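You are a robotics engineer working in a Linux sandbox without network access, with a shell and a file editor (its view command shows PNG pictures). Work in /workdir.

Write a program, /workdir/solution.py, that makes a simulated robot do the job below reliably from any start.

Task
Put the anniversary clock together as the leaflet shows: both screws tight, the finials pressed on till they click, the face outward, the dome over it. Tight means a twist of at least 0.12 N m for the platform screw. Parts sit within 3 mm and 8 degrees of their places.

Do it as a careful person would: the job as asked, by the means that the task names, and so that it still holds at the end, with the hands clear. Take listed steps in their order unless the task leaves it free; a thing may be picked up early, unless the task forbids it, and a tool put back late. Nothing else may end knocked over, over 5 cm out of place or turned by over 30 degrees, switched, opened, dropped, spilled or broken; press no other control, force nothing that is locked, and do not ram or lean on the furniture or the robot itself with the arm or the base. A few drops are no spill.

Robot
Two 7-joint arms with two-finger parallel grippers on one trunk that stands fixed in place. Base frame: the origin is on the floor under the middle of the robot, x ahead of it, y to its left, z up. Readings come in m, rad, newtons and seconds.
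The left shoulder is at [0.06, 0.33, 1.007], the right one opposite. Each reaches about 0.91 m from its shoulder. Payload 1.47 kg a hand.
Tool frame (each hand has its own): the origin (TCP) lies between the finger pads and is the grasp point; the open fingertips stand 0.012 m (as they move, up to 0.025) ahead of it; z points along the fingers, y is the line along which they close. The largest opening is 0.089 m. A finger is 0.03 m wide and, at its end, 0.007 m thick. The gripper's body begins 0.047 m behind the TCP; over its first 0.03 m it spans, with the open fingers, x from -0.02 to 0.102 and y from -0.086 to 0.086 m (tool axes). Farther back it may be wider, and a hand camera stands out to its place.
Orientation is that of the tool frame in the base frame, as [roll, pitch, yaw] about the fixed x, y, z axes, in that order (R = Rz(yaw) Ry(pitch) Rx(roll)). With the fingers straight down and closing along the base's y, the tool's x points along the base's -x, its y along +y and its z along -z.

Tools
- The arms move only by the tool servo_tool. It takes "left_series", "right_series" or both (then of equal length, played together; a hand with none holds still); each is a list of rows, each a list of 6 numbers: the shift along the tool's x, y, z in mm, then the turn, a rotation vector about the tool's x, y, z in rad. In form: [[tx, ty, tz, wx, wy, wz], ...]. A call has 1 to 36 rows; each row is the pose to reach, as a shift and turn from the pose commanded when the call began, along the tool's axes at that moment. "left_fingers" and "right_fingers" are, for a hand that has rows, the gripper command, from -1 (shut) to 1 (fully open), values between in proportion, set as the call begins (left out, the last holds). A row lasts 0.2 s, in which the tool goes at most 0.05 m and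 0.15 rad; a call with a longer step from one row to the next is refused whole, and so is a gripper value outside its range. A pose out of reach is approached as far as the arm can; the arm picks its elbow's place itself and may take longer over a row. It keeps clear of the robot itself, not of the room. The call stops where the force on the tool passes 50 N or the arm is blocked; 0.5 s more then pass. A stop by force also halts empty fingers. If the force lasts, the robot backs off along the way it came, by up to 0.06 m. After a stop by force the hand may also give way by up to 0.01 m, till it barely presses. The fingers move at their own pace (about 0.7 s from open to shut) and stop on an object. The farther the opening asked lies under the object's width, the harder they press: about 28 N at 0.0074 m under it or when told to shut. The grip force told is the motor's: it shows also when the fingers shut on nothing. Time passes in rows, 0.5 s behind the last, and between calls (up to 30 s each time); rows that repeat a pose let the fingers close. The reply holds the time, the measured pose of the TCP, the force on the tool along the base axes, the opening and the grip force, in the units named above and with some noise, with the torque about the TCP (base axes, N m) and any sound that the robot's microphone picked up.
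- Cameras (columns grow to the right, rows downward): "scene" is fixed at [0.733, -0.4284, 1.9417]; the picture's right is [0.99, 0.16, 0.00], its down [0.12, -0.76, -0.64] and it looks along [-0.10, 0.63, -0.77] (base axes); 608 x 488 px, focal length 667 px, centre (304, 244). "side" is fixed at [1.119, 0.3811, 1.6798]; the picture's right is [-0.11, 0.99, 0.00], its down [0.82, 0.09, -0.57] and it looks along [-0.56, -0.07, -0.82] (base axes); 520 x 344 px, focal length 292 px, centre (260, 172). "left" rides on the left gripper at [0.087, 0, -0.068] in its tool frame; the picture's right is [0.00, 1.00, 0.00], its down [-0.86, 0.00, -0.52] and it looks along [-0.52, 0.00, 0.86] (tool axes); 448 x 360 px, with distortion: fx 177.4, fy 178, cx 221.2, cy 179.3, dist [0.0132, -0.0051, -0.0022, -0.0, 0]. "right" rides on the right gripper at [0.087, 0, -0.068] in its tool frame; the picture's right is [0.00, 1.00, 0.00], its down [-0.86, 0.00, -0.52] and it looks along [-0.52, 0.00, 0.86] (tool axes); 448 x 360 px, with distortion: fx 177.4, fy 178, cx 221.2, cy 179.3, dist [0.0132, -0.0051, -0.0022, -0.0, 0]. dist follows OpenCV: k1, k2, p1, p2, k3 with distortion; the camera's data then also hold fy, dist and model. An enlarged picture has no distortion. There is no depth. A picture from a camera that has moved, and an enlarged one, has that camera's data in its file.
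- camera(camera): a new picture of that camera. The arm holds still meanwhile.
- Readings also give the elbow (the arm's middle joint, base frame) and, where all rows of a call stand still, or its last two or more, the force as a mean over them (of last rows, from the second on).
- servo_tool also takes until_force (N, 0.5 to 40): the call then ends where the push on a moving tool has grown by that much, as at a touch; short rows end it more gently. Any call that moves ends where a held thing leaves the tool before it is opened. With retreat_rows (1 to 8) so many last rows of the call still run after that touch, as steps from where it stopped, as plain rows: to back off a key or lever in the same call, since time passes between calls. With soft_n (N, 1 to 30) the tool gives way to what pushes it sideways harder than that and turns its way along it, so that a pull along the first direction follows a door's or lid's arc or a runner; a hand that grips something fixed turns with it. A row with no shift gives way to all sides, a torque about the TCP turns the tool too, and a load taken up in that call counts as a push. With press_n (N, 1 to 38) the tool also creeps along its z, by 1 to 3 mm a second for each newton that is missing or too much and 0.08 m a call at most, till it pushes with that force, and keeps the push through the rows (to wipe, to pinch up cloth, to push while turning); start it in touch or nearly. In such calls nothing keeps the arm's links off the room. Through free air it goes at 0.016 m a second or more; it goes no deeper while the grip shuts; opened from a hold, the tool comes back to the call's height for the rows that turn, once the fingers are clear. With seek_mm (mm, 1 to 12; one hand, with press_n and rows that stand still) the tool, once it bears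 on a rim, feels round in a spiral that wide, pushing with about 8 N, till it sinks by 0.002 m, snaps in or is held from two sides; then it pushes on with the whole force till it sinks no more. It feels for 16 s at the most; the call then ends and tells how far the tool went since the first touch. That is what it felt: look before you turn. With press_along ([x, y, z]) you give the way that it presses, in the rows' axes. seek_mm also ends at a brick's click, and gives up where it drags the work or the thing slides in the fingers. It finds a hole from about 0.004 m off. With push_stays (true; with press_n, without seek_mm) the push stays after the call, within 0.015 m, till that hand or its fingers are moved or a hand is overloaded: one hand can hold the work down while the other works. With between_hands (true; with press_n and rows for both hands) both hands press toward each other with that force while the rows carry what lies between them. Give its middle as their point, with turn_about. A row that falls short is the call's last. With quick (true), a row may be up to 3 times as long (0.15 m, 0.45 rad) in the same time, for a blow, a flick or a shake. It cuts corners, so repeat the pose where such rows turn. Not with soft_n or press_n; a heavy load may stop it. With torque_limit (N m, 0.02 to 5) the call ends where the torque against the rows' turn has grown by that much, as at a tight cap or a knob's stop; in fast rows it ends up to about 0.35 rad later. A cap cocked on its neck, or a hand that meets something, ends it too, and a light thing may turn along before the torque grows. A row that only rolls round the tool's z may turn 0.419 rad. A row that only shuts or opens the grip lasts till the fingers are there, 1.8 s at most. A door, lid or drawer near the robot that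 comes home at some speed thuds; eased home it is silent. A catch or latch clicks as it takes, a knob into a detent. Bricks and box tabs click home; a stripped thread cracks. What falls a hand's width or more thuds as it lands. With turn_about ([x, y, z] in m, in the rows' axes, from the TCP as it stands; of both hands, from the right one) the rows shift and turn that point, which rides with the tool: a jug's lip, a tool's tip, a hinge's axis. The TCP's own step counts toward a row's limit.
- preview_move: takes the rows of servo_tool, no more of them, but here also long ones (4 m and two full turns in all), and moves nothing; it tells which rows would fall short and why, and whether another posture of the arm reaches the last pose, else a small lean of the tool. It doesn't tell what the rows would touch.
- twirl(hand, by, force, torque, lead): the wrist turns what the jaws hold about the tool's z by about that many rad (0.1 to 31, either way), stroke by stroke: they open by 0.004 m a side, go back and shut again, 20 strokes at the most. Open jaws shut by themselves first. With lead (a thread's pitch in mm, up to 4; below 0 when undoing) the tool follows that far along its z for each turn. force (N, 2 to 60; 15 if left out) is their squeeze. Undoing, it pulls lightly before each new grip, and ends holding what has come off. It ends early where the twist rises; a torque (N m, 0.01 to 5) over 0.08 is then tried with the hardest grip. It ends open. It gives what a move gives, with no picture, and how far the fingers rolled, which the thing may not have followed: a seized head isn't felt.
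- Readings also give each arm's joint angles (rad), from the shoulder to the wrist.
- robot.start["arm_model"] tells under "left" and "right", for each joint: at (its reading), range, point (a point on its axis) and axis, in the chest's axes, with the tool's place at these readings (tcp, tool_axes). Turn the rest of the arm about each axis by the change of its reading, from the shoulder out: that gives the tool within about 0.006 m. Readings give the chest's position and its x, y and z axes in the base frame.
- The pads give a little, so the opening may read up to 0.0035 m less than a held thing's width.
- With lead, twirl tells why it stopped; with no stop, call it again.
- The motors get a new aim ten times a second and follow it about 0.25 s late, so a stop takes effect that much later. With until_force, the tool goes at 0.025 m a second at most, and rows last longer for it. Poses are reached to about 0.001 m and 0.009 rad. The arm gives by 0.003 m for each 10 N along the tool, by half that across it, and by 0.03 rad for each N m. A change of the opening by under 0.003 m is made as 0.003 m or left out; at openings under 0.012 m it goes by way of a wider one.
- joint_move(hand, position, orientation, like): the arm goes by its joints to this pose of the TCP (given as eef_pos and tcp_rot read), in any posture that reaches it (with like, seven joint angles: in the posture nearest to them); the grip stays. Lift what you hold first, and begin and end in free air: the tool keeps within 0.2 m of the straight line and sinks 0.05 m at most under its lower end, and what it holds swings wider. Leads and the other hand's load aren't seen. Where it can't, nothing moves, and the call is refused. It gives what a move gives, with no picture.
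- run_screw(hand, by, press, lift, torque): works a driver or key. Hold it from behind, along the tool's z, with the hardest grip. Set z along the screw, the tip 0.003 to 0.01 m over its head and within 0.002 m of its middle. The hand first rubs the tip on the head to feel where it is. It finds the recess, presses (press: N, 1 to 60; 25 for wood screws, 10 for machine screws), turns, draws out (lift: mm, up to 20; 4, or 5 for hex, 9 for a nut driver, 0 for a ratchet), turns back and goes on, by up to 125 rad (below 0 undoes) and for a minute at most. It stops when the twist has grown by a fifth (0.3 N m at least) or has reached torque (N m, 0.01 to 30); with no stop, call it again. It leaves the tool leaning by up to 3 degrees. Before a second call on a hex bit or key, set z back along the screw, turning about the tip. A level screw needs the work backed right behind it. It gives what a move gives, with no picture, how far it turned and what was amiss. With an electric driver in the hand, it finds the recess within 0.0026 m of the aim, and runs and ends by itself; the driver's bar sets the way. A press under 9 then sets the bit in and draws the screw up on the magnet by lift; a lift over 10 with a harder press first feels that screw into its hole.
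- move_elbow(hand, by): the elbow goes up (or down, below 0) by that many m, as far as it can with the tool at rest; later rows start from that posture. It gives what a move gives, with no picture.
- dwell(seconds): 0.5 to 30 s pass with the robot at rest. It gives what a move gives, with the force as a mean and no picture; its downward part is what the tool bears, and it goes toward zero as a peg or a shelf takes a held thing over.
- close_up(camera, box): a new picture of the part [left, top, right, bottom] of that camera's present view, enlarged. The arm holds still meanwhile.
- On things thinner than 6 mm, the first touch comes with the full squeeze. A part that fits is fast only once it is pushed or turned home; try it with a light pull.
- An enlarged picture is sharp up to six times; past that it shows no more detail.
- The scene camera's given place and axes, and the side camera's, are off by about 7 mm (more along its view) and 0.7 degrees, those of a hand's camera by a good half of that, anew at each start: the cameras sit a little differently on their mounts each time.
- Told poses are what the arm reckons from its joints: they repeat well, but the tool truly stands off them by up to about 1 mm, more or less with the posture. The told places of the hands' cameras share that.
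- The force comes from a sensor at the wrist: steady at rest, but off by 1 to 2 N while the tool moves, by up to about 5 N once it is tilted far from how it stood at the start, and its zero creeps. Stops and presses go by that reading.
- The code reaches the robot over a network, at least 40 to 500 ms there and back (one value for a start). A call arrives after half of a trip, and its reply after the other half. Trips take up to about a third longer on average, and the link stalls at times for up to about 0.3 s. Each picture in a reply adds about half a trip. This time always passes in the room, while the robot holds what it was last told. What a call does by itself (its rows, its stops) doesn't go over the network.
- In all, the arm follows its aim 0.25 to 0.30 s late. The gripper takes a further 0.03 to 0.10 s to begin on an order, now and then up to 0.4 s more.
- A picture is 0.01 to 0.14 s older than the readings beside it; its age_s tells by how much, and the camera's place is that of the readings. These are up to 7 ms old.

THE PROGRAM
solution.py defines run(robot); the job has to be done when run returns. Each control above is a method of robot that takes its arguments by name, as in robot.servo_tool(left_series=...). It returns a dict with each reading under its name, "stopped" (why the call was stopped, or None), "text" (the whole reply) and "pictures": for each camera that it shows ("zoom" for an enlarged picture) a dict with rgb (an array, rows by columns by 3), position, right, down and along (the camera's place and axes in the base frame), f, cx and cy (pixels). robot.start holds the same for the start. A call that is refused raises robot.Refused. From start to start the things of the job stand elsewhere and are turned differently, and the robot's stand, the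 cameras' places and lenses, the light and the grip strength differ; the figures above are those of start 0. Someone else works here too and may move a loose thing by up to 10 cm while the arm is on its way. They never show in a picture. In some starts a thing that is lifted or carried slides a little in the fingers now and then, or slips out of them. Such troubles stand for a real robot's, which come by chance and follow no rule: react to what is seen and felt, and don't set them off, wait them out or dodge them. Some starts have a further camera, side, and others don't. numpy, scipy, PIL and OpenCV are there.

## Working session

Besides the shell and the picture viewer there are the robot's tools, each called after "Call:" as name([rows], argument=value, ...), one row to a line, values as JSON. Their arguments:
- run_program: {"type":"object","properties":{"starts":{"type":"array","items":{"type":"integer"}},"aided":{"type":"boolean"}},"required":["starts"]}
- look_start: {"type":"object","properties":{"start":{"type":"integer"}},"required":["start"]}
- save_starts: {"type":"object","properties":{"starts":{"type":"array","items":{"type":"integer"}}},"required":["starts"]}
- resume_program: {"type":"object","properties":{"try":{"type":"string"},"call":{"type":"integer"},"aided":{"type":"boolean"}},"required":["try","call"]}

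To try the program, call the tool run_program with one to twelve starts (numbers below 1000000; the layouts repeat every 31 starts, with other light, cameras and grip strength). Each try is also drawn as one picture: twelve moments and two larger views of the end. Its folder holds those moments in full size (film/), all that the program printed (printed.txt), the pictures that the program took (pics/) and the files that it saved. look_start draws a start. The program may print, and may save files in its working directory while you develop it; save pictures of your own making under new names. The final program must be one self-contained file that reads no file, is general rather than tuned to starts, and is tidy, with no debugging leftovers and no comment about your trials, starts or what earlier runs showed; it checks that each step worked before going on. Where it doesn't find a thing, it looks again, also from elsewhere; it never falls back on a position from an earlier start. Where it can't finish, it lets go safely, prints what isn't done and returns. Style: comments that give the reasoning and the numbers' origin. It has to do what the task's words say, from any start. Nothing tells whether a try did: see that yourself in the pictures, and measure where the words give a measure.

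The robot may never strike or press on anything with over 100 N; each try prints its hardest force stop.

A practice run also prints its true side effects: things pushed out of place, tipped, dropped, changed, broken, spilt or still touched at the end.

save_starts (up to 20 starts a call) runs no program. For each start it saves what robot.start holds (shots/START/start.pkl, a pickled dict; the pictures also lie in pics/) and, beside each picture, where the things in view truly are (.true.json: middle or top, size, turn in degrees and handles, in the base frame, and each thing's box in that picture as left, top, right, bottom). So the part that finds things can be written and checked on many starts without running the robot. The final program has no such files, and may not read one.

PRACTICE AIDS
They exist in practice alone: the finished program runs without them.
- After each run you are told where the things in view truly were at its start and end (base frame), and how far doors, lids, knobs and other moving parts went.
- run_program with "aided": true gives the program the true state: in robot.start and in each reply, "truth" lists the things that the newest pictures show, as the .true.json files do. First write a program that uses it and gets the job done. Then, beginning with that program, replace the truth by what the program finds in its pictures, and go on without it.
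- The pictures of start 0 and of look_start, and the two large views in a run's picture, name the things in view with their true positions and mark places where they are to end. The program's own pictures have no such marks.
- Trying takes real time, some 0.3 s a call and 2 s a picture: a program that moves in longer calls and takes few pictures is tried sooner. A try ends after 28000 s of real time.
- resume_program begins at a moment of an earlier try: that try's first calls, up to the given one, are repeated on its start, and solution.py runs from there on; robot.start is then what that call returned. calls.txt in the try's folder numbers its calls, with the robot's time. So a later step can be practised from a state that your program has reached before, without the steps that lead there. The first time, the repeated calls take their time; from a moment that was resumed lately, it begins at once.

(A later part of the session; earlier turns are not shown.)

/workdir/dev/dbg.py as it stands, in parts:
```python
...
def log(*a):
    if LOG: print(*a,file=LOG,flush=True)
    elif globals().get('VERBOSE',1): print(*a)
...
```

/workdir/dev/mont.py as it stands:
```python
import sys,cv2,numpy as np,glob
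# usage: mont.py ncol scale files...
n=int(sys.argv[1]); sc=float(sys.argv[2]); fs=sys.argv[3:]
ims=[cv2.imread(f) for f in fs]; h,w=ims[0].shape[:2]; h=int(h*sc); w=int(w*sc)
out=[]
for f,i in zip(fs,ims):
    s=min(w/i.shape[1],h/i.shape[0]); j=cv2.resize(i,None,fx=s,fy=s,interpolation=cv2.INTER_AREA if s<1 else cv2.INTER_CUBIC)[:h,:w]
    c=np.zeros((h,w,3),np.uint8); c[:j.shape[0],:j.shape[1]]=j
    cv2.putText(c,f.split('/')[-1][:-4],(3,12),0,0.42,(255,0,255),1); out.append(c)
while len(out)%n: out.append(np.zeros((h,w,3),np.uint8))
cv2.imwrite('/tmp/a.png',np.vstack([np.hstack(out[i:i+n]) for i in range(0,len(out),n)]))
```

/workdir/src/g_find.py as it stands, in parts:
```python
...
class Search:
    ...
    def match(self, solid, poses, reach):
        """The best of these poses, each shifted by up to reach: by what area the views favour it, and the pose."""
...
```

Call:
run_program(starts=[2,8,12,15])

```text
start 2: the program ran to its end; ended at 1018 s after 513 calls; force stops 0; side effects: none; picture: runs/039_start2/film.png
truly, at the start (base frame, m): clock base middle [0.605, 0.125, 0.788], turned -167.0 degrees; pendulum middle [0.798, 0.242, 0.771], turned 49.0 degrees; pendulum weight middle [0.608, 0.402, 0.756], turned 30.0 degrees; pendulum weight middle [0.548, 0.302, 0.756], turned 14.0 degrees; pendulum weight middle [0.671, 0.522, 0.756], turned -28.0 degrees; pendulum weight middle [0.56, 0.435, 0.756], turned -85.0 degrees; pillar middle [0.681, 0.485, 0.781], turned -104.0 degrees; pillar middle [0.667, 0.427, 0.781], turned -104.0 degrees; platform middle [0.768, 0.385, 0.764], turned -160.0 degrees; clock movement middle [0.646, -0.249, 0.769], turned -172.0 degrees; clock face middle [0.744, 0.3, 0.776], turned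 -104.0 degrees; clear dome middle [0.786, -0.238, 0.845], turned -4.0 degrees; platform screw middle [0.689, -0.109, 0.752], turned 61.0 degrees; platform screw middle [0.579, -0.091, 0.744], turned 170.0 degrees; finial middle [0.664, -0.326, 0.754], turned 1.0 degrees; finial middle [0.596, -0.222, 0.754], turned 2.0 degrees
truly, at the end (base frame, m): 
While trying to fit the pendulum (part 1): the pendulum does not go onto its place.
While trying to fit the weight (part 4): the weight slipped out of the left hand.
While trying to fit the pillar (part 7): the pillar slipped out of the left hand.
While trying to fit the screw (part 10): the right arm stopped: stopped in row 6 (right hand): the force on the tool changed by as much as was asked; the commanded pose now lies on the row's line, as far along as the tool got.
Not done: fit the screw (part 10); run down the screw (part 10); tighten the screws; fit the movement (part 11); fit the finial (part 12); fit the finial (part 13); fit the face (part 14); fit the dome (part 15).
calls 513 t 1018 real 1269

start 8: the program ran to its end; ended at 873 s after 451 calls; force stops 0; side effects: none; picture: runs/039_start8/film.png
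truly, at the start (base frame, m): clock base middle [0.643, 0.107, 0.788], turned 91.0 degrees; pendulum middle [0.68, 0.305, 0.78], turned -90.0 degrees; pendulum weight middle [0.602, 0.271, 0.756], turned 6.0 degrees; pendulum weight middle [0.551, 0.319, 0.756], turned -127.0 degrees; pendulum weight middle [0.542, 0.241, 0.748], turned 78.0 degrees; pendulum weight middle [0.632, 0.365, 0.756], turned 1.0 degrees; pillar middle [0.66, 0.48, 0.781], turned -90.0 degrees; pillar middle [0.66, 0.42, 0.781], turned -90.0 degrees; platform middle [0.72, 0.47, 0.754], turned -113.0 degrees; clock movement middle [0.806, -0.31, 0.769], turned 94.0 degrees; clock face middle [0.765, 0.315, 0.776], turned -90.0 degrees; clear dome middle [0.725, -0.185, 0.845], turned -90.0 degrees; platform screw middle [0.718, -0.371, 0.744], turned 60.0 degrees; platform screw middle [0.565, -0.368, 0.744], turned 152.0 degrees; finial middle [0.599, -0.245, 0.754], turned 13.0 degrees; finial middle [0.739, -0.274, 0.754], turned 32.0 degrees
truly, at the end (base frame, m): clock base middle [0.636, 0.109, 0.788], turned 97.0 degrees; pendulum middle [0.629, 0.139, 0.796], turned -71.0 degrees; pendulum weight middle [0.612, 0.145, 0.777], turned -1.0 degrees; pendulum weight middle [0.668, 0.096, 0.773], turned -102.0 degrees; pendulum weight middle [0.622, 0.116, 0.786], turned 62.0 degrees; pendulum weight middle [0.642, 0.157, 0.782], turned 10.0 degrees; pillar middle [0.641, 0.068, 0.798], turned -108.0 degrees; pillar middle [0.589, -0.027, 0.747], turned -120.0 degrees; platform middle [0.72, 0.47, 0.754], turned -113.0 degrees; clock movement middle [0.806, -0.31, 0.769], turned 94.0 degrees; clock face middle [0.765, 0.315, 0.776], turned -90.0 degrees; clear dome middle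 [0.725, -0.185, 0.845], turned -90.0 degrees; platform screw middle [0.718, -0.371, 0.744], turned 60.0 degrees; platform screw middle [0.565, -0.368, 0.744], turned 152.0 degrees; finial middle [0.599, -0.245, 0.754], turned 13.0 degrees; finial middle [0.739, -0.274, 0.754], turned 32.0 degrees
While trying to fit the pillar (part 7): the pillar does not go onto its place.
While trying to fit the pillar (part 7): the left arm stopped: stopped in row 6 (left hand): the force on the tool changed by as much as was asked; the commanded pose now lies on the row's line, as far along as the tool got.
While trying to fit the pillar (part 7): the left arm stopped: stopped in row 6 (left hand): the force on the tool changed by as much as was asked; the commanded pose now lies on the row's line, as far along as the tool got.
While trying to fit the pillar (part 7): the left arm stopped: stopped in row 5 (left hand): the force on the tool changed by as much as was asked; the commanded pose now lies on the row's line, as far along as the tool got.
Not done: fit the pillar (part 7); fit the platform (part 8); fit the screw (part 9); run down the screw (part 9); fit the screw (part 10); run down the screw (part 10); tighten the screws; fit the movement (part 11); fit the finial (part 12); fit the finial (part 13); fit the face (part 14); fit the dome (part 15).
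calls 451 t 873 real 997

start 12: the program ran to its end; ended at 970 s after 477 calls; force stops 0; side effects: none; picture: runs/039_start12/film.png
truly, at the start (base frame, m): clock base middle [0.656, 0.072, 0.788], turned 108.0 degrees; pendulum middle [0.666, 0.274, 0.779], turned 1.0 degrees; pendulum weight middle [0.563, 0.277, 0.756], turned 69.0 degrees; pendulum weight middle [0.687, 0.539, 0.748], turned 51.0 degrees; pendulum weight middle [0.537, 0.497, 0.748], turned -53.0 degrees; pendulum weight middle [0.65, 0.363, 0.756], turned 74.0 degrees; pillar middle [0.66, 0.48, 0.781], turned -90.0 degrees; pillar middle [0.66, 0.42, 0.781], turned -90.0 degrees; platform middle [0.813, 0.461, 0.757], turned -160.0 degrees; clock movement middle [0.67, -0.308, 0.769], turned 163.0 degrees; clock face middle [0.765, 0.315, 0.776], turned -90.0 degrees; clear dome middle [0.772, -0.165, 0.845], turned -166.0 degrees; platform screw middle [0.568, -0.073, 0.744], turned -169.0 degrees; platform screw middle [0.667, -0.076, 0.744], turned -32.0 degrees; finial middle [0.671, -0.24, 0.754], turned 60.0 degrees; finial middle [0.74, -0.3, 0.754], turned -100.0 degrees
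truly, at the end (base frame, m): clock base middle [0.654, 0.07, 0.788], turned 107.0 degrees; pendulum middle [0.654, 0.07, 0.797], turned 16.0 degrees; pendulum weight middle [0.665, 0.09, 0.784], turned 79.0 degrees; pendulum weight middle [0.674, 0.059, 0.784], turned -6.0 degrees; pendulum weight middle [0.635, 0.08, 0.784], turned -83.0 degrees; pendulum weight middle [0.644, 0.05, 0.784], turned 67.0 degrees; pillar middle [0.667, 0.03, 0.798], turned -99.0 degrees; pillar middle [0.643, 0.11, 0.798], turned -153.0 degrees; platform middle [0.653, 0.069, 0.84], turned 109.0 degrees; clock movement middle [0.67, -0.308, 0.769], turned 163.0 degrees; clock face middle [0.765, 0.315, 0.776], turned -90.0 degrees; clear dome middle [0.772, -0.165, 0.845], turned -166.0 degrees; platform screw middle [0.56, -0.034, 0.744], turned 124.0 degrees; finial middle [0.671, -0.24, 0.754], turned 60.0 degrees; finial middle [0.74, -0.3, 0.754], turned -100.0 degrees; stubby screwdriver middle [0.59, -0.16, 0.764], turned -90.0 degrees
While trying to fit the weight (part 4): the weight is no longer where it was.
While trying to fit the pillar (part 7): the pillar slipped out of the left hand.
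While trying to fit the platform (part 8): the platform slipped out of the left hand.
While trying to fit the screw (part 10): the screw's place is not where it was.
Not done: fit the screw (part 10); run down the screw (part 10); tighten the screws; fit the movement (part 11); fit the finial (part 12); fit the finial (part 13); fit the face (part 14); fit the dome (part 15).
calls 477 t 969 real 1079

start 15: the program ran to its end; ended at 861 s after 444 calls; force stops 0; side effects: none; picture: runs/039_start15/film.png
truly, at the start (base frame, m): clock base middle [0.628, 0.097, 0.788], turned 85.0 degrees; pendulum middle [0.786, 0.23, 0.771], turned 23.0 degrees; pendulum weight middle [0.545, 0.33, 0.756], turned 96.0 degrees; pendulum weight middle [0.615, 0.29, 0.756], turned -121.0 degrees; pendulum weight middle [0.626, 0.531, 0.756], turned -88.0 degrees; pendulum weight middle [0.592, 0.527, 0.756], turned 20.0 degrees; pillar middle [0.65, 0.49, 0.781], turned -90.0 degrees; pillar middle [0.649, 0.43, 0.781], turned -90.0 degrees; platform middle [0.745, 0.408, 0.764], turned 13.0 degrees; clock movement middle [0.659, -0.318, 0.769], turned -176.0 degrees; clock face middle [0.754, 0.324, 0.776], turned -90.0 degrees; clear dome middle [0.881, -0.329, 0.841], turned 12.0 degrees; platform screw middle [0.536, -0.293, 0.744], turned -120.0 degrees; finial middle [0.685, -0.268, 0.754], turned -24.0 degrees; finial middle [0.711, -0.138, 0.754], turned -89.0 degrees; stubby screwdriver middle [0.621, -0.139, 0.764], turned -92.0 degrees
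truly, at the end (base frame, m): clock base middle [0.619, 0.091, 0.788], turned 86.0 degrees; pendulum middle [0.619, 0.091, 0.797], turned -5.0 degrees; pendulum weight middle [0.636, 0.105, 0.784], turned 106.0 degrees; pendulum weight middle [0.602, 0.076, 0.784], turned -120.0 degrees; pendulum weight middle [0.634, 0.073, 0.784], turned 143.0 degrees; pendulum weight middle [0.605, 0.107, 0.784], turned 19.0 degrees; pillar middle [0.622, 0.132, 0.798], turned -110.0 degrees; pillar middle [0.616, 0.048, 0.798], turned -115.0 degrees; platform middle [0.619, 0.09, 0.838], turned -93.0 degrees; clock movement middle [0.659, -0.318, 0.769], turned -176.0 degrees; clock face middle [0.754, 0.324, 0.776], turned -90.0 degrees; clear dome middle [0.881, -0.329, 0.841], turned 12.0 degrees; platform screw middle [0.537, -0.293, 0.744], turned -112.0 degrees; finial middle [0.685, -0.268, 0.754], turned -24.0 degrees; finial middle [0.711, -0.138, 0.754], turned -89.0 degrees; pendulum board middle [0.669, 0.4, 0.751], turned -90.0 degrees
While trying to fit the weight (part 5): the weight slipped out of the left hand.
While trying to fit the weight (part 5): the weight slipped out of the left hand.
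While trying to fit the platform (part 8): the fingers closed to 18.9 mm on the platform.
While trying to fit the screw (part 9): the screw's place is not where it was.
Not done: fit the screw (part 9); run down the screw (part 9); fit the screw (part 10); run down the screw (part 10); tighten the screws; fit the movement (part 11); fit the finial (part 12); fit the finial (part 13); fit the face (part 14); fit the dome (part 15).
calls 444 t 861 real 1023
```

```bash
cd /workdir; cat > dev/lg.sh <<'E'
#!/bin/bash
# lg.sh run from to : compact log between call numbers
python3 - "$@" <<'P'
import sys,re
on=False; a,b=int(sys.argv[2]),int(sys.argv[3]); skip=sys.argv[4] if len(sys.argv)>4 else 'line up|^      '
for l in open('/workdir/runs/%s/log.txt'%sys.argv[1]):
    m=re.match(r'\s*#(\d+)',l)
    if m: on=a<=int(m.group(1))<=b
    if on and not re.search(skip,l):
        l=re.sub(r'\s+',' ',l).replace('[ ','[').replace(' ]',']'); l=re.sub(r' t=\d+','',l); l=re.sub(r'(\.\d\d)\d+',r'\1',l) if 'SHORT' not in l else l
        print(l[:420 if 'SHORT' in l else 190])
P
E
chmod +x dev/lg.sh; dev/lg.sh 039_start8 59 135
```

```text
#65 plan pendulum left 0.00 left 0.03 direct [0. -0. 62.94 -612.89 -3081.23 0.] 
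#69 examine pendulum [678.8 305.6 779.9] tilt 0.0 0.80 
#69 plan pendulum left 0.00 left 0.03 direct [0. -0. 62.94 -612.89 -3081.23 0.] 
#71 last look pendulum [678.9 305.5 779.8] tilt 0.0 0.79 0.81 
#74 grip pendulum 0.01 0.01 [0.57 -0.33 -0.1 1.3 -0.16 -0.79] 
#77 in hand pendulum [641.3 107.6 814.9] tilt 0.2 0.77 [0.19 -0.02 0.34 -0.27 4.47 2.07] 
#78 base base [642.4 107.5 786.9] tilt 0.1 0.85 [-0.16 -0.1 -0.03 0.09 -0.36 -3.74] 
#82 lowered True [0.19 0.01 0.42] [-0.1 -0.3 0.3] 
#85 confirm pendulum [642.2 107.4 796.4] tilt 0.4 0.70 [0.25 0.37 0.48 6.9 -3. -3.94] 
#85 step fit the weight (part 2) 
#85 plan weight right 0.70 left 0.87 direct [7.9 0. 28.81 0. 3001.97 0.] 
#89 examine weight [540.6 241. 747.9] tilt 0.0 0.85 
#89 plan weight right 0.70 left 0.78 direct [11.5 0. 27.39 -0. -3141.59 -0.] 
#91 last look weight [540.7 240.9 747.9] tilt 0.0 0.80 0.89 
#94 grip weight 0.01 0.01 [0.4 -0.28 -0.16 -0.45 -2. -0.49] 
#97 in hand weight [626.8 91.8 808.2] tilt 0.5 0.70 [0.3 -0.01 -0.04 0.75 4.02 -0.03] 
#98 base base [642.1 107.7 787.1] tilt 0.1 0.86 [0.16 0.32 0.17 0.18 -0.28 3.08] 
#99 host pendulum [642. 107.4 796.2] tilt 0.1 0.66 [0.09 0.31 0.05 0.18 0.33 -1.76] 
#102 lowered True [0.19 -0.23 0.94] [-0.4 -0.3 0.3] 
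#105 confirm weight [626.3 91. 782.9] tilt 0.3 0.72 [0.01 0.22 0.38 -0.32 4.5 -0.32] 
#105 step fit the weight (part 3) 
#105 plan weight left 0.69 left 0.93 direct [-11.5 0. 27.39 -0. -3141.59 -0.] 
#109 examine weight [630.7 364.8 755.6] tilt 0.0 0.85 
#109 plan weight left 0.69 left 0.72 direct [-11.5 0. 27.39 -0. -3141.59 -0.] 
#111 last look weight [630.7 364.9 755.6] tilt 0.0 0.80 0.73 
#114 grip weight 0.01 0.01 [-0.29 0.29 0.02 -0.41 -0. 1.36] 
#117 in hand weight [657.8 123.9 808.4] tilt 0.5 0.63 [0.51 0.04 -0.28 0.2 9.19 0.] 
#118 base base [642.3 107.7 787.2] tilt 0.1 0.92 [-0.01 -0.27 0.1 -0. -0.11 2.06] 
#119 host pendulum [642.1 107.2 796.4] tilt 0.1 0.76 [0.19 0.18 0.08 0.19 0.43 -7.93] 
#124 lowered True [0.02 -0.36 0.96] [-0.4 -0.3 0.3] 
#127 confirm weight [657.4 122.7 783.5] tilt 0.3 0.64 [0.41 0.46 0.73 -2.09 3.43 -1.28] 
#127 step fit the weight (part 4) 
#127 plan weight left 0.73 left 1.10 direct [10.4 0. 28.81 0. 3001.97 0.] 
#131 examine weight [600.8 271.2 755.8] tilt 0.0 0.91 
#131 plan weight left 0.73 left 1.21 direct [10.4 0. 28.81 0. 3001.97 0.] 
#133 last look weight [600.8 271.2 755.8] tilt 0.0 0.88 0.85 
```

```bash
cd /workdir && dev/lg.sh 039_start8 136 245 'line up|^      |plan|last look|examine'
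```

```text
#136 grip weight 0.01 0.01 [0.2 -0.14 -0.18 -0.97 -1.58 4.14] 
#139 in hand weight [625.7 122.8 807.9] tilt 0.2 0.80 [0.27 -0.01 -0.28 -0.29 -5.41 -0.11] 
#140 base base [642.2 107.6 787.1] tilt 0.1 0.90 [-0.04 0.15 -0.13 0.13 0.03 1.46] 
#141 host pendulum [641.6 107.1 796.3] tilt 0.0 0.65 [0.27 0.05 0.03 0.53 0. 13.92] 
#143 lowered True [0.42 0.13 1.29] [-0.3 -0.3 0.1] 
#146 confirm weight [625.2 122.9 782.8] tilt 0.1 0.72 [0.28 -0.28 0.23 -0.25 -1.83 0.09] 
#146 step fit the weight (part 5) 
#155 grip weight 0.01 0.01 [0.13 -0.32 0.36 -3.56 -3.01 3.08] 
#158 in hand weight [658.5 91.7 806.8] tilt 7.0 0.66 [0.04 0.01 0.56 0.3 120.42 -0.05] 
#159 base base [642.4 107.8 787.] tilt 0.1 0.87 [0.18 -0.21 -0.07 -0. -0.14 -0.57] 
#160 host pendulum [641.6 107.3 796.2] tilt 0.0 0.88 [0.19 0.01 0.04 0.18 0.17 -1.13] 
#165 lowered True [0.49 -0.15 3.05] [0.7 -0.7 -2.2] 
#166 lowered False [0.29 -0.25 0.65] [-1.7 0.2 8.1] 
#168 in hand weight [654.5 91.9 799.4] tilt 1.0 0.62 [-2.61 0.03 1.88 -0.04 13.19 0.03] 
#169 base base [642.6 107.8 787.] tilt 0.1 0.84 [-0.03 -0.15 -0.05 0.07 -0.13 1.53] 
#170 host pendulum [641.4 108. 796.2] tilt 0.1 0.10 [0.35 -0.81 0.06 0.67 0.33 -0.65] 
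#175 lowered True [1.74 -4.06 19.4] [-0.4 -0.5 -0.3] 
#176 lowered True [0.74 -0.76 9.4] [0. -0.5 0.5] 
 #177 servo_tool heard None stopped stopped in row 2 (left hand): it sank and bears again, or is held from two sides; the commanded pose is now the measured one 
#177 sought stopped in row 2 (left hand): it sank and bears again, or is held from two sides; the commanded pose is now the measured one [0.74 -5.76 2.4] [-0.4 -0.4 0.4] 
#179 in hand weight [662.1 86.8 809.5] tilt 0.8 0.62 [2.89 -0.12 -2.34 -0.25 10.94 0.07] 
#180 base base [642.4 107.7 787.] tilt 0.1 0.87 [-0.05 0.22 0.07 0.03 -0.12 0.8] 
#181 host pendulum [641.5 107.6 796.3] tilt 0.0 0.10 [-0.31 0.36 -0.05 -0.17 -0.17 -24.38] 
#186 lowered True [0.02 1.07 -3.34] [-0.9 -0.3 0.2] 
#189 confirm weight [657.2 91.6 782.8] tilt 0.1 0.17 [0.23 0.12 0.17 -0.14 0.77 0.46] 
#189 step fit the pillar (part 6) 
#198 grip pillar 0.01 0.01 [-0.14 0. 0.13 -1.98 -0.15 1.13] 
#201 in hand pillar [642.1 65.2 878.1] tilt 0.4 0.62 [-0.14 -0. -0. 1.15 5.29 0.2] 
#202 base base [642. 107.9 787.1] tilt 0.1 0.76 [0.19 0.33 0.05 -0.04 -0.05 -7.02] 
#205 lowered True [-0.03 -0.2 -1.33] [-0.1 -0.2 0.] 
#208 confirm pillar [643.1 65.5 798.5] tilt 0.4 0.72 [-0.33 0.34 0.79 0.93 -5.72 -0.86] 
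#208 step fit the pillar (part 7) 
#217 grip pillar 0.01 0.01 [0.19 0.5 -0.48 -1.53 -1.97 -5.55] 
#220 in hand pillar [641. 149.7 879.] tilt 0.6 0.68 [0.08 -0.03 -0.37 6.43 4.53 -0.06] 
#221 base base [642.3 107.7 787.] tilt 0.1 0.86 [-0.19 -0.32 -0.03 -0.05 -0.03 -0.48] 
#223 lowered True [0.53 0.31 26.11] [-0.4 0. 0.3] 
#224 lowered True [0.53 0.01 24.61] [-0.1 0. -0.8] 
 #225 servo_tool heard None stopped stopped in row 2 (left hand): it sank and bears again, or is held from two sides; the commanded pose is now the measured one 
#225 sought stopped in row 2 (left hand): it sank and bears again, or is held from two sides; the commanded pose is now the measured one [-3.47 2.01 23.11] [-2. 0.4 0.9] 
#227 in hand pillar [638. 151.8 880.7] tilt 0.2 0.71 [-0.54 0.02 -1.24 -3.14 -22.07 0.04] 
#228 base base [640.3 109.9 787.] tilt 0.1 0.90 [2.22 1.96 -0.05 -0.06 -0.03 42.17] 
#233 lowered True [0.35 0.56 25.19] [-0.4 0. 0.1] 
#234 lowered True [0.45 0.06 25.09] [-0.1 0.1 0.7] 
 #235 servo_tool heard None stopped stopped in row 2 (left hand): it sank and bears again, or is held from two sides; the commanded pose is now the measured one 
#235 sought stopped in row 2 (left hand): it sank and bears again, or is held from two sides; the commanded pose is now the measured one [-7.65 -1.14 14.79] [-0.4 0. 0.5] 
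#237 in hand pillar [631.5 150.7 882.5] tilt 1.7 0.74 [2.41 0.02 -3.36 -2.18 -19.73 -0.1] 
#238 base base [640.1 109.6 786.9] tilt 0.1 0.32 [-0.3 0.22 -0.07 -0.18 0.02 -44.53] 
#241 lowered True [0.28 0.12 72.7] [-0.1 -0.2 -0.3] 
#242 lowered True [0.68 0.42 72.] [0. -0.3 -0.5] 
 #243 servo_tool heard None stopped stopped in row 2 (left hand): it sank and bears again, or is held from two sides; the commanded pose is now the measured one 
#243 sought stopped in row 2 (left hand): it sank and bears again, or is held from two sides; the commanded pose is now the measured one [-2.32 1.12 61.1] [-0.4 -0.8 -0.2] 
TROUBLE the pillar does not go onto its place ['work', 'bring', 'insert'] 
```

```bash
cd /workdir/runs/039_start8 && python ../../dev/mont.py 3 1 n0139_inhand*.jpg n0158_inhand*.jpg n0168_inhand*.jpg n0160_host*.jpg n0170_host*.jpg n0189_conf*.jpg
```

```text
(no output)
```

View /tmp/a.png

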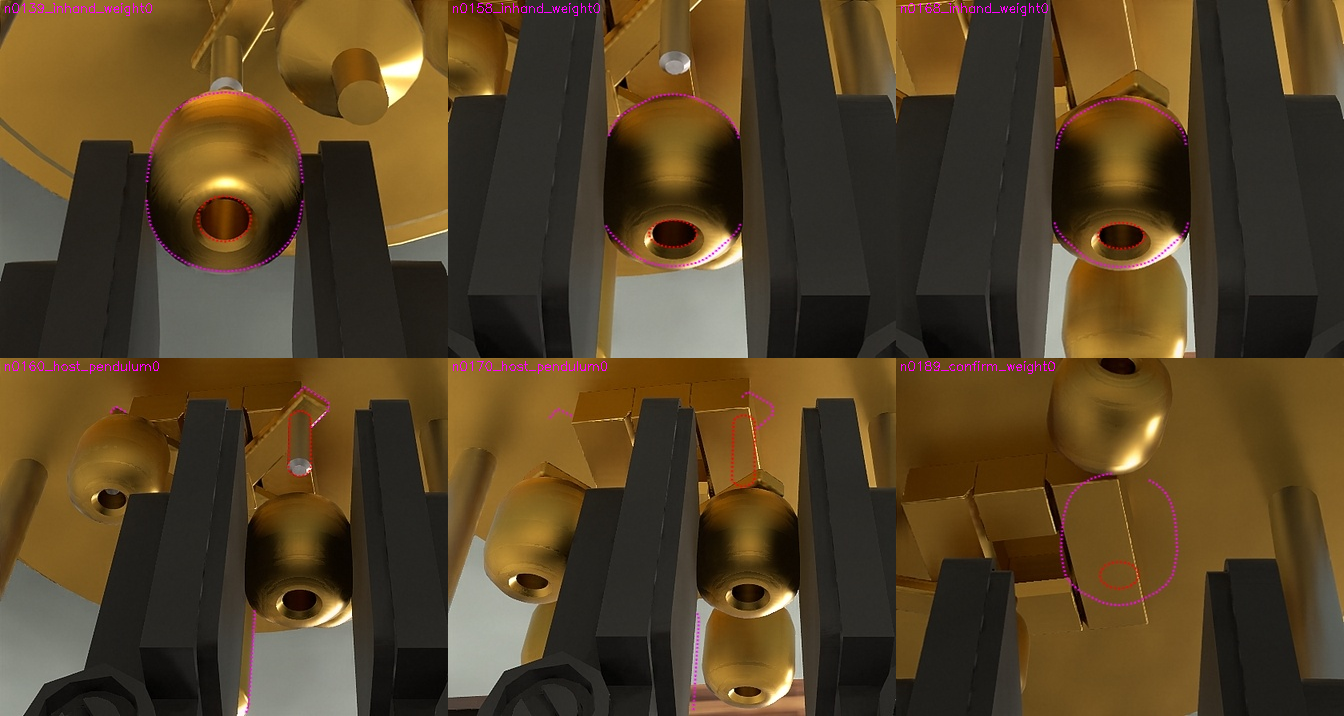

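```bash
cd /workdir && for s in 2 12 15; do echo == $s; grep -E "in hand|TROUBLE|heard [^N]|SHORT|left the tool" runs/039_start$s/log.txt | sed -E 's/ t=[0-9]+//; s/\[[^]]*\] tilt/tilt/; s/ +/ /g; s/(\.[0-9][0-9])[0-9]+/\1/g' | cut -c1-170; done
```

```text
== 2
#77 in hand pendulum tilt 1.1 0.53 [ 2.27 0.19 -1.67 -5.48 -11.9 -2.91]
#87 in hand pendulum tilt 1.3 0.53 [ -0.01 -0.05 5.54 -0.41 -19.8 0.28]
#96 in hand pendulum tilt 3.0 0.47 [ -0.03 -0.07 -0.35 0.64 -48.7 0.81]
TROUBLE the pendulum does not go onto its place ['work', 'bring', 'insert']
#166 in hand pendulum tilt 0.7 0.60 [-0.11 0.04 0.15 1.6 16.02 -3.97]
#184 in hand weight tilt 6.9 0.75 [ 0.1 0.06 -0. -0.05 120.46 -0.03]
#204 in hand weight tilt 0.3 0.82 [ 0.27 0.02 -0.52 -0.29 4.08 -0.11]
 #227 servo_tool heard None stopped stopped in row 5 (left hand): the held thing left the tool; the commanded pose is now the measured one
TROUBLE the weight slipped out of the left hand ['work', 'bring', 'take', 'pick', 'move', 'go', 'play', 'use']
#289 in hand weight tilt 0.1 0.88 [ 0.22 0. -0.06 0.27 -0.72 0.02]
#308 in hand weight tilt 6.5 0.77 [ -0.04 0.01 -0. -0.05 114.24 0. ]
#328 in hand pillar tilt 0.6 0.62 [-0.24 -0.04 -0.4 -1.12 13.51 -0.12]
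 #344 servo_tool heard None stopped stopped in row 5 (left hand): the held thing left the tool; the commanded pose is now the measured one
TROUBLE the pillar slipped out of the left hand ['work', 'bring', 'take', 'pick', 'move', 'go', 'play', 'use']
#402 in hand pillar tilt 0.9 0.45 [ -0.36 0.06 0.07 -4.51 -12.3 0.03]
#411 in hand pillar tilt 1.0 0.45 [-0.03 0.2 -0.03 -9.75 -2.19 -0.29]
#420 in hand pillar tilt 0.2 0.48 [-0.12 0.03 -1.5 -3.91 7.34 -0.32]
#439 in hand platform tilt 0.8 0.62 [ -0.19 -0.03 -1.06 0.48 -10.55 0.91]
#463 in hand screw tilt 0.5 0.91 [-0.16 0.05 0.17 0.27 10.7 0.01]
#496 in hand screw tilt 178.8 0.77 [-0.17 0.03 0.13 0.22 16.9 -0.02]
TROUBLE the right arm stopped: stopped in row 6 (right hand): the force on the tool changed by as much as was asked; the commanded pose now lies on the row's line, as far
== 12
#77 in hand pendulum tilt 0.7 0.80 [ 0.2 -0.03 -0.74 5. 2.7 -3.92]
#95 in hand weight tilt 6.2 0.75 [ 0.17 0.02 0.09 -0.06 106.54 0.04]
#115 in hand weight tilt 7.4 0.68 [ 0.18 0.01 0.52 0.18 122.79 0.01]
TROUBLE the weight is no longer where it was ['work', 'bring', 'take', 'pick']
#189 in hand weight tilt 0.3 0.83 [ 0.29 -0.01 0.14 -0.16 1.82 -0.06]
#209 in hand weight tilt 6.7 0.64 [ -0.08 0.03 0.17 -0.07 116.72 0.08]
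#230 in hand pillar tilt 0.2 0.75 [ 0.11 -0.01 -0.41 4.12 -2.03 0.28]
 #247 servo_tool heard None stopped stopped in row 5 (left hand): the held thing left the tool; the commanded pose is now the measured one
TROUBLE the pillar slipped out of the left hand ['work', 'bring', 'insert', 'travel', 'move', 'go', 'play', 'use']
#307 in hand pillar tilt 0.2 0.71 [ 0.08 -0.02 0.24 4.55 1.03 0.12]
 #326 servo_tool heard None stopped stopped in row 5 (left hand): the held thing left the tool; the commanded pose is now the measured one
TROUBLE the platform slipped out of the left hand ['work', 'bring', 'take', 'pick', 'move', 'go', 'play', 'use']
#385 in hand platform tilt 2.5 0.69 [ 0.23 -0.12 1.35 -0.87 40.47 1.88]
#407 in hand screw tilt 0.2 0.92 [-0.11 0. -0.39 0.11 -3.23 0.07]
#416 in hand screw tilt 0.3 0.93 [-0.06 0.05 0.15 -0.03 3.37 0.02]
#448 in hand screw tilt 0.4 0.67 [-0.09 0.08 -0.02 0.25 4.83 -0. ]
#465 in hand screw tilt 0.3 0.94 [-0.03 0.01 -0.14 -0.04 -1.84 0.03]
TROUBLE the screw's place is not where it was ['work', 'bring', 'insert', 'look', 'aim_at']
== 15
#77 in hand pendulum tilt 0.9 0.68 [-0.13 0.01 -0.23 -5.3 13.55 2.4 ]
#96 in hand weight tilt 0.2 0.80 [ 0.15 0.04 -0.93 0.23 3.7 -0.02]
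#115 in hand weight tilt 0.3 0.67 [ 2.42 0.1 -2.67 -0.02 -4.13 -0.04]
#123 in hand weight tilt 0.4 0.82 [-0.05 -0.02 -0.19 -0.01 6.13 0.03]
#147 in hand weight tilt 0.3 0.93 [-0.11 0.02 -0.97 0.18 -4.26 0.01]
 #168 servo_tool heard None stopped stopped in row 6 (left hand): the held thing left the tool; the commanded pose is now the measured one
TROUBLE the weight slipped out of the left hand ['work', 'bring', 'take', 'pick', 'move', 'go', 'play', 'use']
 #227 servo_tool heard thud stopped stopped in row 11 (left hand): the held thing left the tool; the commanded pose is now the measured one
TROUBLE the weight slipped out of the left hand ['work', 'bring', 'insert', 'travel', 'move', 'go', 'play', 'use']
#288 in hand weight tilt 7.2 0.80 [ -0.15 0.02 -0.06 0.29 123.17 -0.04]
#309 in hand pillar tilt 1.2 0.61 [ 0.05 -0.02 -0.39 4.84 13.33 0.03]
#330 in hand pillar tilt 0.5 0.64 [-0.08 -0.01 0.42 -0.25 -7.02 0.13]
TROUBLE the fingers closed to 18.9 mm on the platform ['work', 'bring', 'take', 'pick']
#403 in hand platform tilt 1.3 0.82 [ -0.78 -0.02 -0.97 -7.83 -20.27 4.08]
#426 in hand screw tilt 0.4 0.88 [-0.04 0.05 -0.1 0.25 -0.43 0.01]
#432 in hand screw tilt 0.3 0.89 [ 0.11 0.04 0.55 -0.11 -5.11 0.01]
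TROUBLE the screw's place is not where it was ['work', 'bring', 'insert', 'look', 'aim_at']
```

```bash
cd /workdir && dev/lg.sh 039_start12 378 480 '^      |last look|step' | cut -c1-150; echo; dev/lg.sh 039_start15 400 450 '^      |last look|step|line up'| cut -c1-150
```

```text
#382 grip platform 0.02 0.02 [0.32 -0.2 -0.05 3.61 0.08 4.6] 
#385 in hand platform [657.5 71.5 853.] tilt 2.5 0.69 [0.23 -0.12 1.35 -0.87 40.47 1.88] 
#386 base base [655.9 72.6 787.8] tilt 0.0 0.94 [0.25 0.34 0.04 0.02 -0. 0.35] 
#387 line up [-0.35 -0.23 0.2] 
#388 line up [0.15 1.07 -0.2] 
#389 line up [-0.44 -0.08 0.09] 
#390 line up [0.18 0.04 0.3] 
#391 lowered True [0.13 0.18 3.3] [-0.1 0.6 1.2] 
#392 lowered True [0.43 -0.92 1.2] [-0.1 0.1 0.7] 
#395 confirm platform [655.1 72.8 838.4] tilt 1.7 0.78 [0.59 0.65 0.84 -7.8 -29.36 6.88] 
#395 plan screw left 1.67 left 1.93 direct [8.5 0. 29.92 -0. -3141.59 -0.] 
#399 examine screw [568.3 -72.7 744.1] tilt 0.0 0.90 
#399 plan screw left 1.67 left 2.00 direct [8.5 0. 29.92 -0. -3141.59 -0.] 
#404 grip screw 0.00 0.00 [0.36 0.02 -0.54 -0.57 -0.01 -0.67] 
#407 in hand screw [668.4 32.9 851.7] tilt 0.2 0.92 [-0.11 0. -0.39 0.11 -3.23 0.07] 
#408 base base [655.8 72. 787.9] tilt 0.0 0.88 [-0.58 0.36 0.1 -0.05 -0.03 9.64] 
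#409 aim bit [668.8 32. 835.5] tilt 0.0 0.57 [-0.56 -0.22 -0.] 
#410 line up [-0.49 -0.88 -0.01] 
#411 line up [0.81 0.12 0.39] 
#412 line up [-0.29 0.32 0.09] 
#413 line up [-0.06 0.11 -0.17] 
#414 stood True [-0.02 0.04 3.92] [-0.2 0.3 0.3] 
#416 in hand screw [668.9 31.6 851.2] tilt 0.3 0.93 [-0.06 0.05 0.15 -0.03 3.37 0.02] 
#417 base base [654.7 71.2 787.9] tilt 0.0 0.88 [-0.32 0.62 0.06 -0.09 0. -10.29] 
#418 aim bit [667.2 31. 835.6] tilt 0.0 0.76 [-0.74 -0.29 -0.] 
#419 line up [-0.16 -0.08 -0.5] 
#420 stood True [-0.07 0.02 3.78] [-0.1 0.2 0.3] 
#423 confirm screw [667.4 31.1 835.5] tilt 0.1 0.35 [-0.19 -0.2 -0.01 0.06 -1.12 -0.04] 
#426 platform at True 1.90 0.01 [-0.5 0.3 0.5] 
#428 head 0.00 [0.04 0.55 3.6] [0.3 0.1 0.5] 
 #429 twirl {'hand': 'left', 'by': 6.28, 'lead': 0.8, 'force': 20, 'torque': 0.05} -> {'stopped': None, 't': 808.9, 'fingers rolled': 6.28, 'strokes':
#429 twirled None 0.01 [0.34 -1.35 2.08] 0.90 
 #430 twirl {'hand': 'left', 'by': 6.28, 'lead': 0.8, 'force': 20, 'torque': 0.05} -> {'stopped': None, 't': 836.2, 'fingers rolled': 6.28, 'strokes':
#430 twirled None 0.01 [0.34 -0.45 1.38] 0.89 
 #431 twirl {'hand': 'left', 'by': 6.28, 'lead': 0.8, 'force': 20, 'torque': 0.05} -> {'stopped': None, 't': 862.9, 'fingers rolled': 6.28, 'strokes':
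#431 twirled None 0.01 [0.34 -0.65 0.38] 0.90 
 #432 twirl {'hand': 'left', 'by': 6.28, 'lead': 0.8, 'force': 20, 'torque': 0.05} -> {'stopped': 'the twist at the wrist rose to the torque asked for
#432 twirled the twist at the wrist rose to the torque asked for 0.01 [-0.06 -0.85 0.38] 0.71 
#434 plan screw left 1.48 right 1.83 staged [8.5 0. 29.92 -0. -3141.59 -0.] 
#439 examine screw [667.2 -75.2 744.9] tilt 0.0 0.80 
#439 plan screw left 1.48 right 1.50 staged [8.5 0. 29.92 -0. -3141.59 -0.] 
#444 grip screw 0.00 0.00 [0.46 -0.06 -0.27 -0.41 -0.03 3.32] 
#448 in hand screw [559.6 -34.2 758.4] tilt 0.4 0.67 [-0.09 0.08 -0.02 0.25 4.83 -0.] 
#450 set down True [0.28 0.6 0.81] 
#452 plan screw left 1.48 left 1.50 direct [0. 0. 29.92 -0. -3141.59 -0.] 
#457 examine screw [559.8 -33.8 744.3] tilt 0.0 0.86 
#457 plan screw left 1.48 left 1.49 direct [0. 0. 29.92 -0. -3141.59 -0.] 
#462 grip screw 0.00 0.00 [0.26 0.29 -0.67 -1.55 0.01 3.19] 
#465 in hand screw [640. 110.7 852.1] tilt 0.3 0.94 [-0.03 0.01 -0.14 -0.04 -1.84 0.03] 
#466 base base [654.9 70.7 787.8] tilt 0.0 0.92 [-0.52 -0.76 -0.09 -0. 0.02 9.56] 
#467 aim bit [642.2 109.9 835.5] tilt 0.0 0.13 [0.91 -0.5 0.] 
TROUBLE the screw's place is not where it was ['work', 'bring', 'insert', 'look', 'aim_at'] 
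#470 set down True [-0.26 -0.22 -0.3] 

#400 grip platform 0.02 0.02 [-0.22 0.32 -0.46 -0.4 1.33 -2.68] 
#403 in hand platform [619.6 98.4 855.5] tilt 1.3 0.82 [-0.78 -0.02 -0.97 -7.83 -20.27 4.08] 
#404 base base [620. 96.7 788.] tilt 0.0 0.91 [-1.08 0.43 0.18 -0.03 -0.01 2.52] 
#409 lowered True [0.51 -0.31 5.21] [-0.1 0. 0.1] 
#410 lowered True [-0.39 -0.11 0.71] [0. 0.4 0.2] 
#413 confirm platform [620.2 96. 837.7] tilt 1.0 0.93 [0.64 0.3 -0.09 16.29 3.99 -0.8] 
#413 plan screw left 1.48 right 2.72 direct [-8.5 0. 29.92 -0. -3141.59 -0.] 
#418 examine screw [536.5 -292.3 745.3] tilt 47.8 0.61 
#418 plan screw left 1.48 right 2.41 direct [-8.5 0. 29.92 -0. -3141.59 -0.] 
#423 grip screw 0.00 0.00 [0.15 0.02 -0.27 4.23 4.7 2.34] 
#426 in hand screw [618.2 54.4 852.] tilt 0.4 0.88 [-0.04 0.05 -0.1 0.25 -0.43 0.01] 
#427 base base [620.2 97.2 788.3] tilt 0.0 0.87 [0.56 -0.12 0.25 -0.1 -0.19 28.44] 
#428 aim bit [616.7 53.9 835.9] tilt 0.0 0.83 [-2.39 -1.38 -0.] 
#430 stood True [0.47 0.42 4.76] [-0.6 0.9 0.4] 
#432 in hand screw [617.7 53.6 852.9] tilt 0.3 0.89 [0.11 0.04 0.55 -0.11 -5.11 0.01] 
#433 base base [619.3 91.6 788.4] tilt 0.0 0.75 [-4.25 -1.57 0.16 0.06 -0.09 -11.39] 
#434 aim bit [617.2 48.7 836.1] tilt 0.0 0.35 [-0.44 -0.91 -0.] 
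TROUBLE the screw's place is not where it was ['work', 'bring', 'insert', 'look', 'aim_at'] 
#437 set down True [0.38 0.47 -0.5] 
```

```bash
cd /workdir/runs/039_start15 && sed -n '424,437p' calls.txt | tr '\n' ';'; python ../../dev/mont.py 3 1 n0413_conf*.jpg n0427_base*.jpg n0428_aim*.jpg n0433_base*.jpg n0434_aim*.jpg ../039_start12/n0395_conf*.jpg ../039_start12/n0409_aim*.jpg ../039_start12/n0418_aim*.jpg ../039_start12/n0467_aim*.jpg
```

```text
424 823.9 s servo_tool;425 829.8 s servo_tool;426 830.0 s close_up;427 830.3 s close_up;428 830.6 s close_up;429 832.2 s servo_tool;430 834.1 s servo_tool;431 835.5 s servo_tool;432 835.6 s close_up;433 836.0 s close_up;434 836.3 s close_up;435 842.5 s servo_tool;436 843.7 s servo_tool;437 846.8 s servo_tool;
```

View /tmp/a.png

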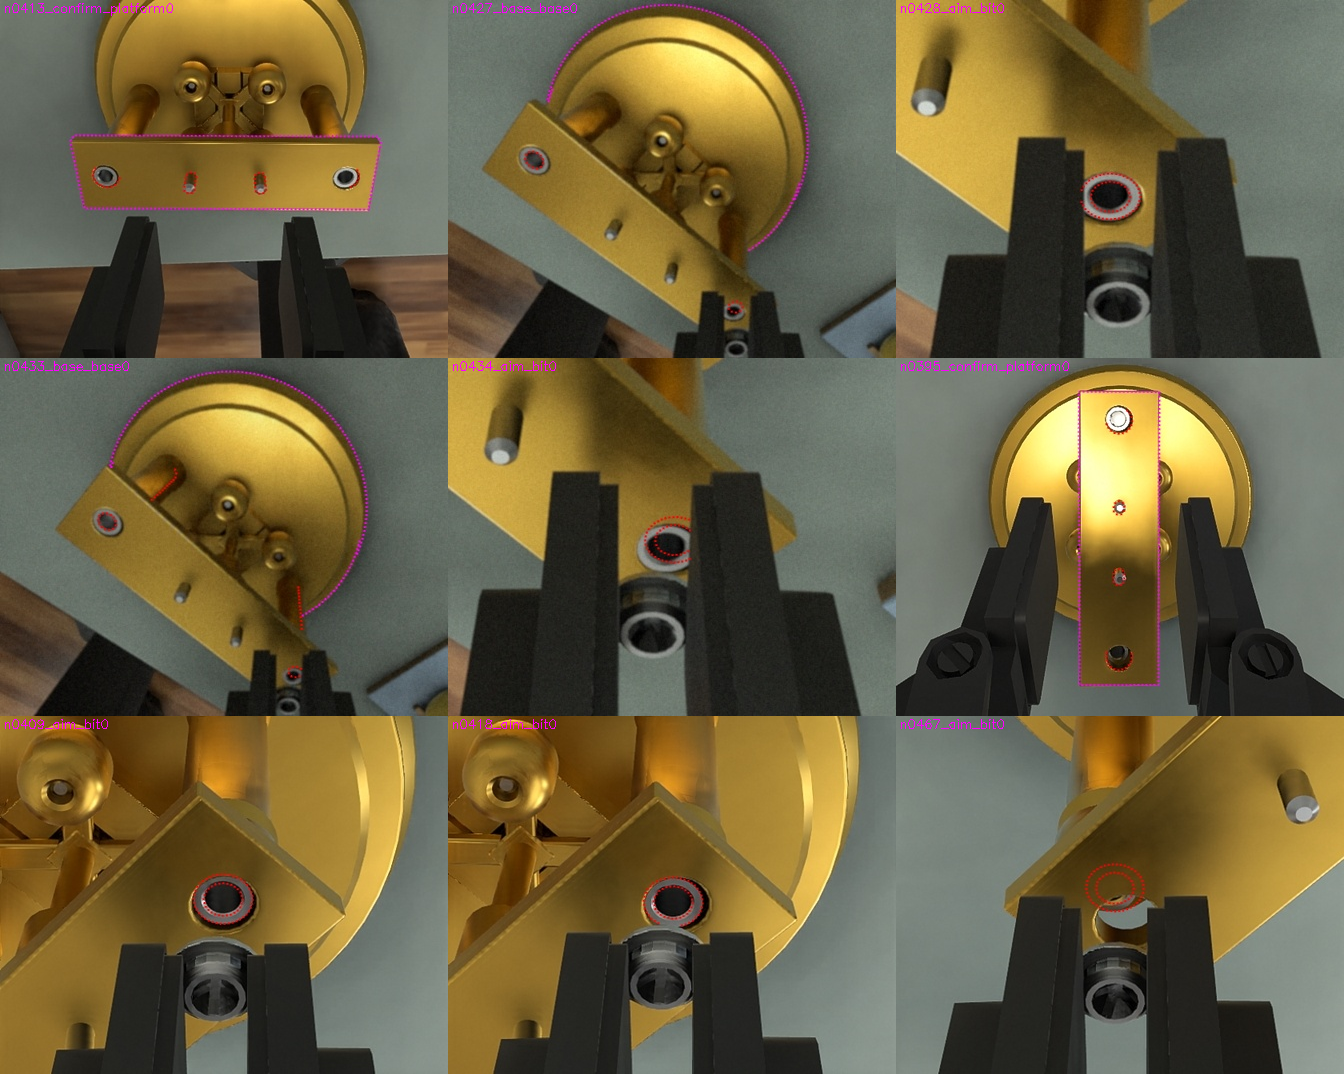

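```bash
cd /workdir && dev/lg.sh 039_start2 396 520 '^      |last look|step|line up|twirl|servo_tool'| cut -c1-130; echo; dev/lg.sh 039_start15 338 348 '^      |step|line up'| cut -c1-150; cd runs; python ../dev/mont.py 4 .8 039_start15/n034[2-4]_*platform*.jpg 039_start2/n04[89]*screw*.jpg
```

```text
#399 grip pillar 0.01 0.01 [-0.74 0.09 -0.09 -1.78 0.31 -1.98] 
#402 in hand pillar [645. 135.2 878.9] tilt 0.9 0.45 [-0.36 0.06 0.07 -4.51 -12.3 0.03] 
#403 base base [605. 125. 787.4] tilt 0.0 0.83 [0.31 -0.13 0.1 0.03 -0.07 0.13] 
#408 lowered True [0.37 -0.15 69.94] [0.3 -0.6 0.2] 
#409 lowered False [0.07 -0.35 -0.96] [-1.3 1. 9.2] 
#411 in hand pillar [645.9 133.6 874.1] tilt 1.0 0.45 [-0.03 0.2 -0.03 -9.75 -2.19 -0.29] 
#412 base base [604.9 125. 787.5] tilt 0.0 0.75 [-0.06 -0.03 0.09 0.01 -0.04 3.15] 
#417 lowered True [-0.07 -0.44 69.37] [0. -0.8 -0.4] 
#418 lowered False [0.03 -0.34 -0.93] [-2.8 -1.1 8.5] 
#420 in hand pillar [645.9 134.4 875.9] tilt 0.2 0.48 [-0.12 0.03 -1.5 -3.91 7.34 -0.32] 
#421 base base [605.2 125.1 787.6] tilt 0.0 0.77 [0.29 0.08 0.1 0.01 -0.06 -4.25] 
#424 lowered True [-0.27 -0.33 0.56] [-0.6 -1.8 0.4] 
#427 confirm pillar [646.8 135.2 798.4] tilt 0.4 0.72 [-0.54 -0.57 0.04 -2.68 -6.85 -2.56] 
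#427 plan platform left 0.04 left 0.94 direct [-11.36 0. 20.84 0. 2967.06 0.] 
#431 examine platform [768. 385. 764.3] tilt 0.0 0.80 
#431 plan platform left 0.04 left 0.88 direct [-11.36 0. 20.84 0. 2967.06 0.] 
#436 grip platform 0.02 0.02 [-0.19 -0.55 -0.45 1.6 1. -0.39] 
#439 in hand platform [604.2 125.4 855.1] tilt 0.8 0.62 [-0.19 -0.03 -1.06 0.48 -10.55 0.91] 
#440 base base [605.1 125. 787.8] tilt 0.0 0.93 [-0.13 -0.11 0.17 -0.03 0.04 -1.79] 
#445 lowered True [-0.05 -0.07 5.63] [0.3 -0.7 -0.3] 
#446 lowered True [0.55 -0.97 4.93] [0.1 -0.6 0.2] 
#447 sought stopped in row 2 (left hand): it sank and bears again, or is held from two sides; the commanded pose is now the measur
#450 confirm platform [605.2 125.3 837.9] tilt 1.9 0.68 [0. -0.35 0.27 -3.71 -33.05 -4.52] 
#450 plan screw left 1.48 right 3.25 staged [-15.18 0. 25.01 0. 2268.93 0.] 
#455 examine screw [688.7 -109.9 752.1] tilt 0.0 0.86 
#455 plan screw left 1.48 right 1.61 direct [0. 0. 29.92 -0. -3141.59 -0.] 
#460 grip screw 0.00 0.00 [0.4 0.22 0.03 1.63 -0.03 0.61] 
#463 in hand screw [563.7 115.5 851.7] tilt 0.5 0.91 [-0.16 0.05 0.17 0.27 10.7 0.01] 
#464 base base [604.5 124.8 787.7] tilt 0.0 0.82 [-0.6 -0. -0.14 0.02 0.11 -6.52] 
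#465 aim bit [563.5 115. 835.3] tilt 0.0 0.83 [-0.09 -0.48 0.] 
#470 stood True [-0.61 -0.02 3.71] [-0.4 0. 0.2] 
#473 confirm screw [563. 114.5 835.7] tilt 0.1 0.20 [0.68 0.15 0.47 -0.61 2.03 -0.79] 
#476 platform at True 0.46 0.01 [0. 0. 0.5] 
#478 head 0.00 [-0.15 -0.23 4.19] [-0.4 -0.9 1.6] 
#484 plan screw left 1.48 right 10.45 staged [-10.67 0. 17.2 0. -174.53 0.] 
#488 examine screw [578.6 -91.4 744.5] tilt 180.0 0.82 
#488 plan screw left 1.48 right 9.69 staged [11.5 0. 17.13 0. 0. 0.] 
#493 grip screw 0.01 0.01 [0.47 -0.28 -0.04 -1.59 -1.97 1.92] 
#496 in hand screw [531. -13.1 758.4] tilt 178.8 0.77 [-0.17 0.03 0.13 0.22 16.9 -0.02] 
#498 set down True [0.41 0.05 0.66] 
#500 plan screw left 1.48 right 9.14 staged [-0. 0. 17.13 0. 0. 0.] 
#504 examine screw [531.8 -13.2 744.5] tilt 175.5 0.67 
#504 plan screw left 1.48 right 9.65 staged [-10.67 0. 17.2 0. -174.53 0.] 
TROUBLE the right arm stopped: stopped in row 6 (right hand): the force on the tool changed by as much as was asked; the commanded

#340 examine platform [745.5 408. 764.1] tilt 22.4 0.79 
#340 plan platform left 0.09 left 1.62 direct [0. -0. 29.59 -2221.44 -2221.44 0.] 
#342 last look platform [745.4 407.7 764.3] tilt 23.2 0.65 0.78 
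#345 grip platform 0.02 0.01 [0.32 0.63 -0.62 -2.8 1.76 -2.28] 
TROUBLE the fingers closed to 18.9 mm on the platform ['work', 'bring', 'take', 'pick'] 
```

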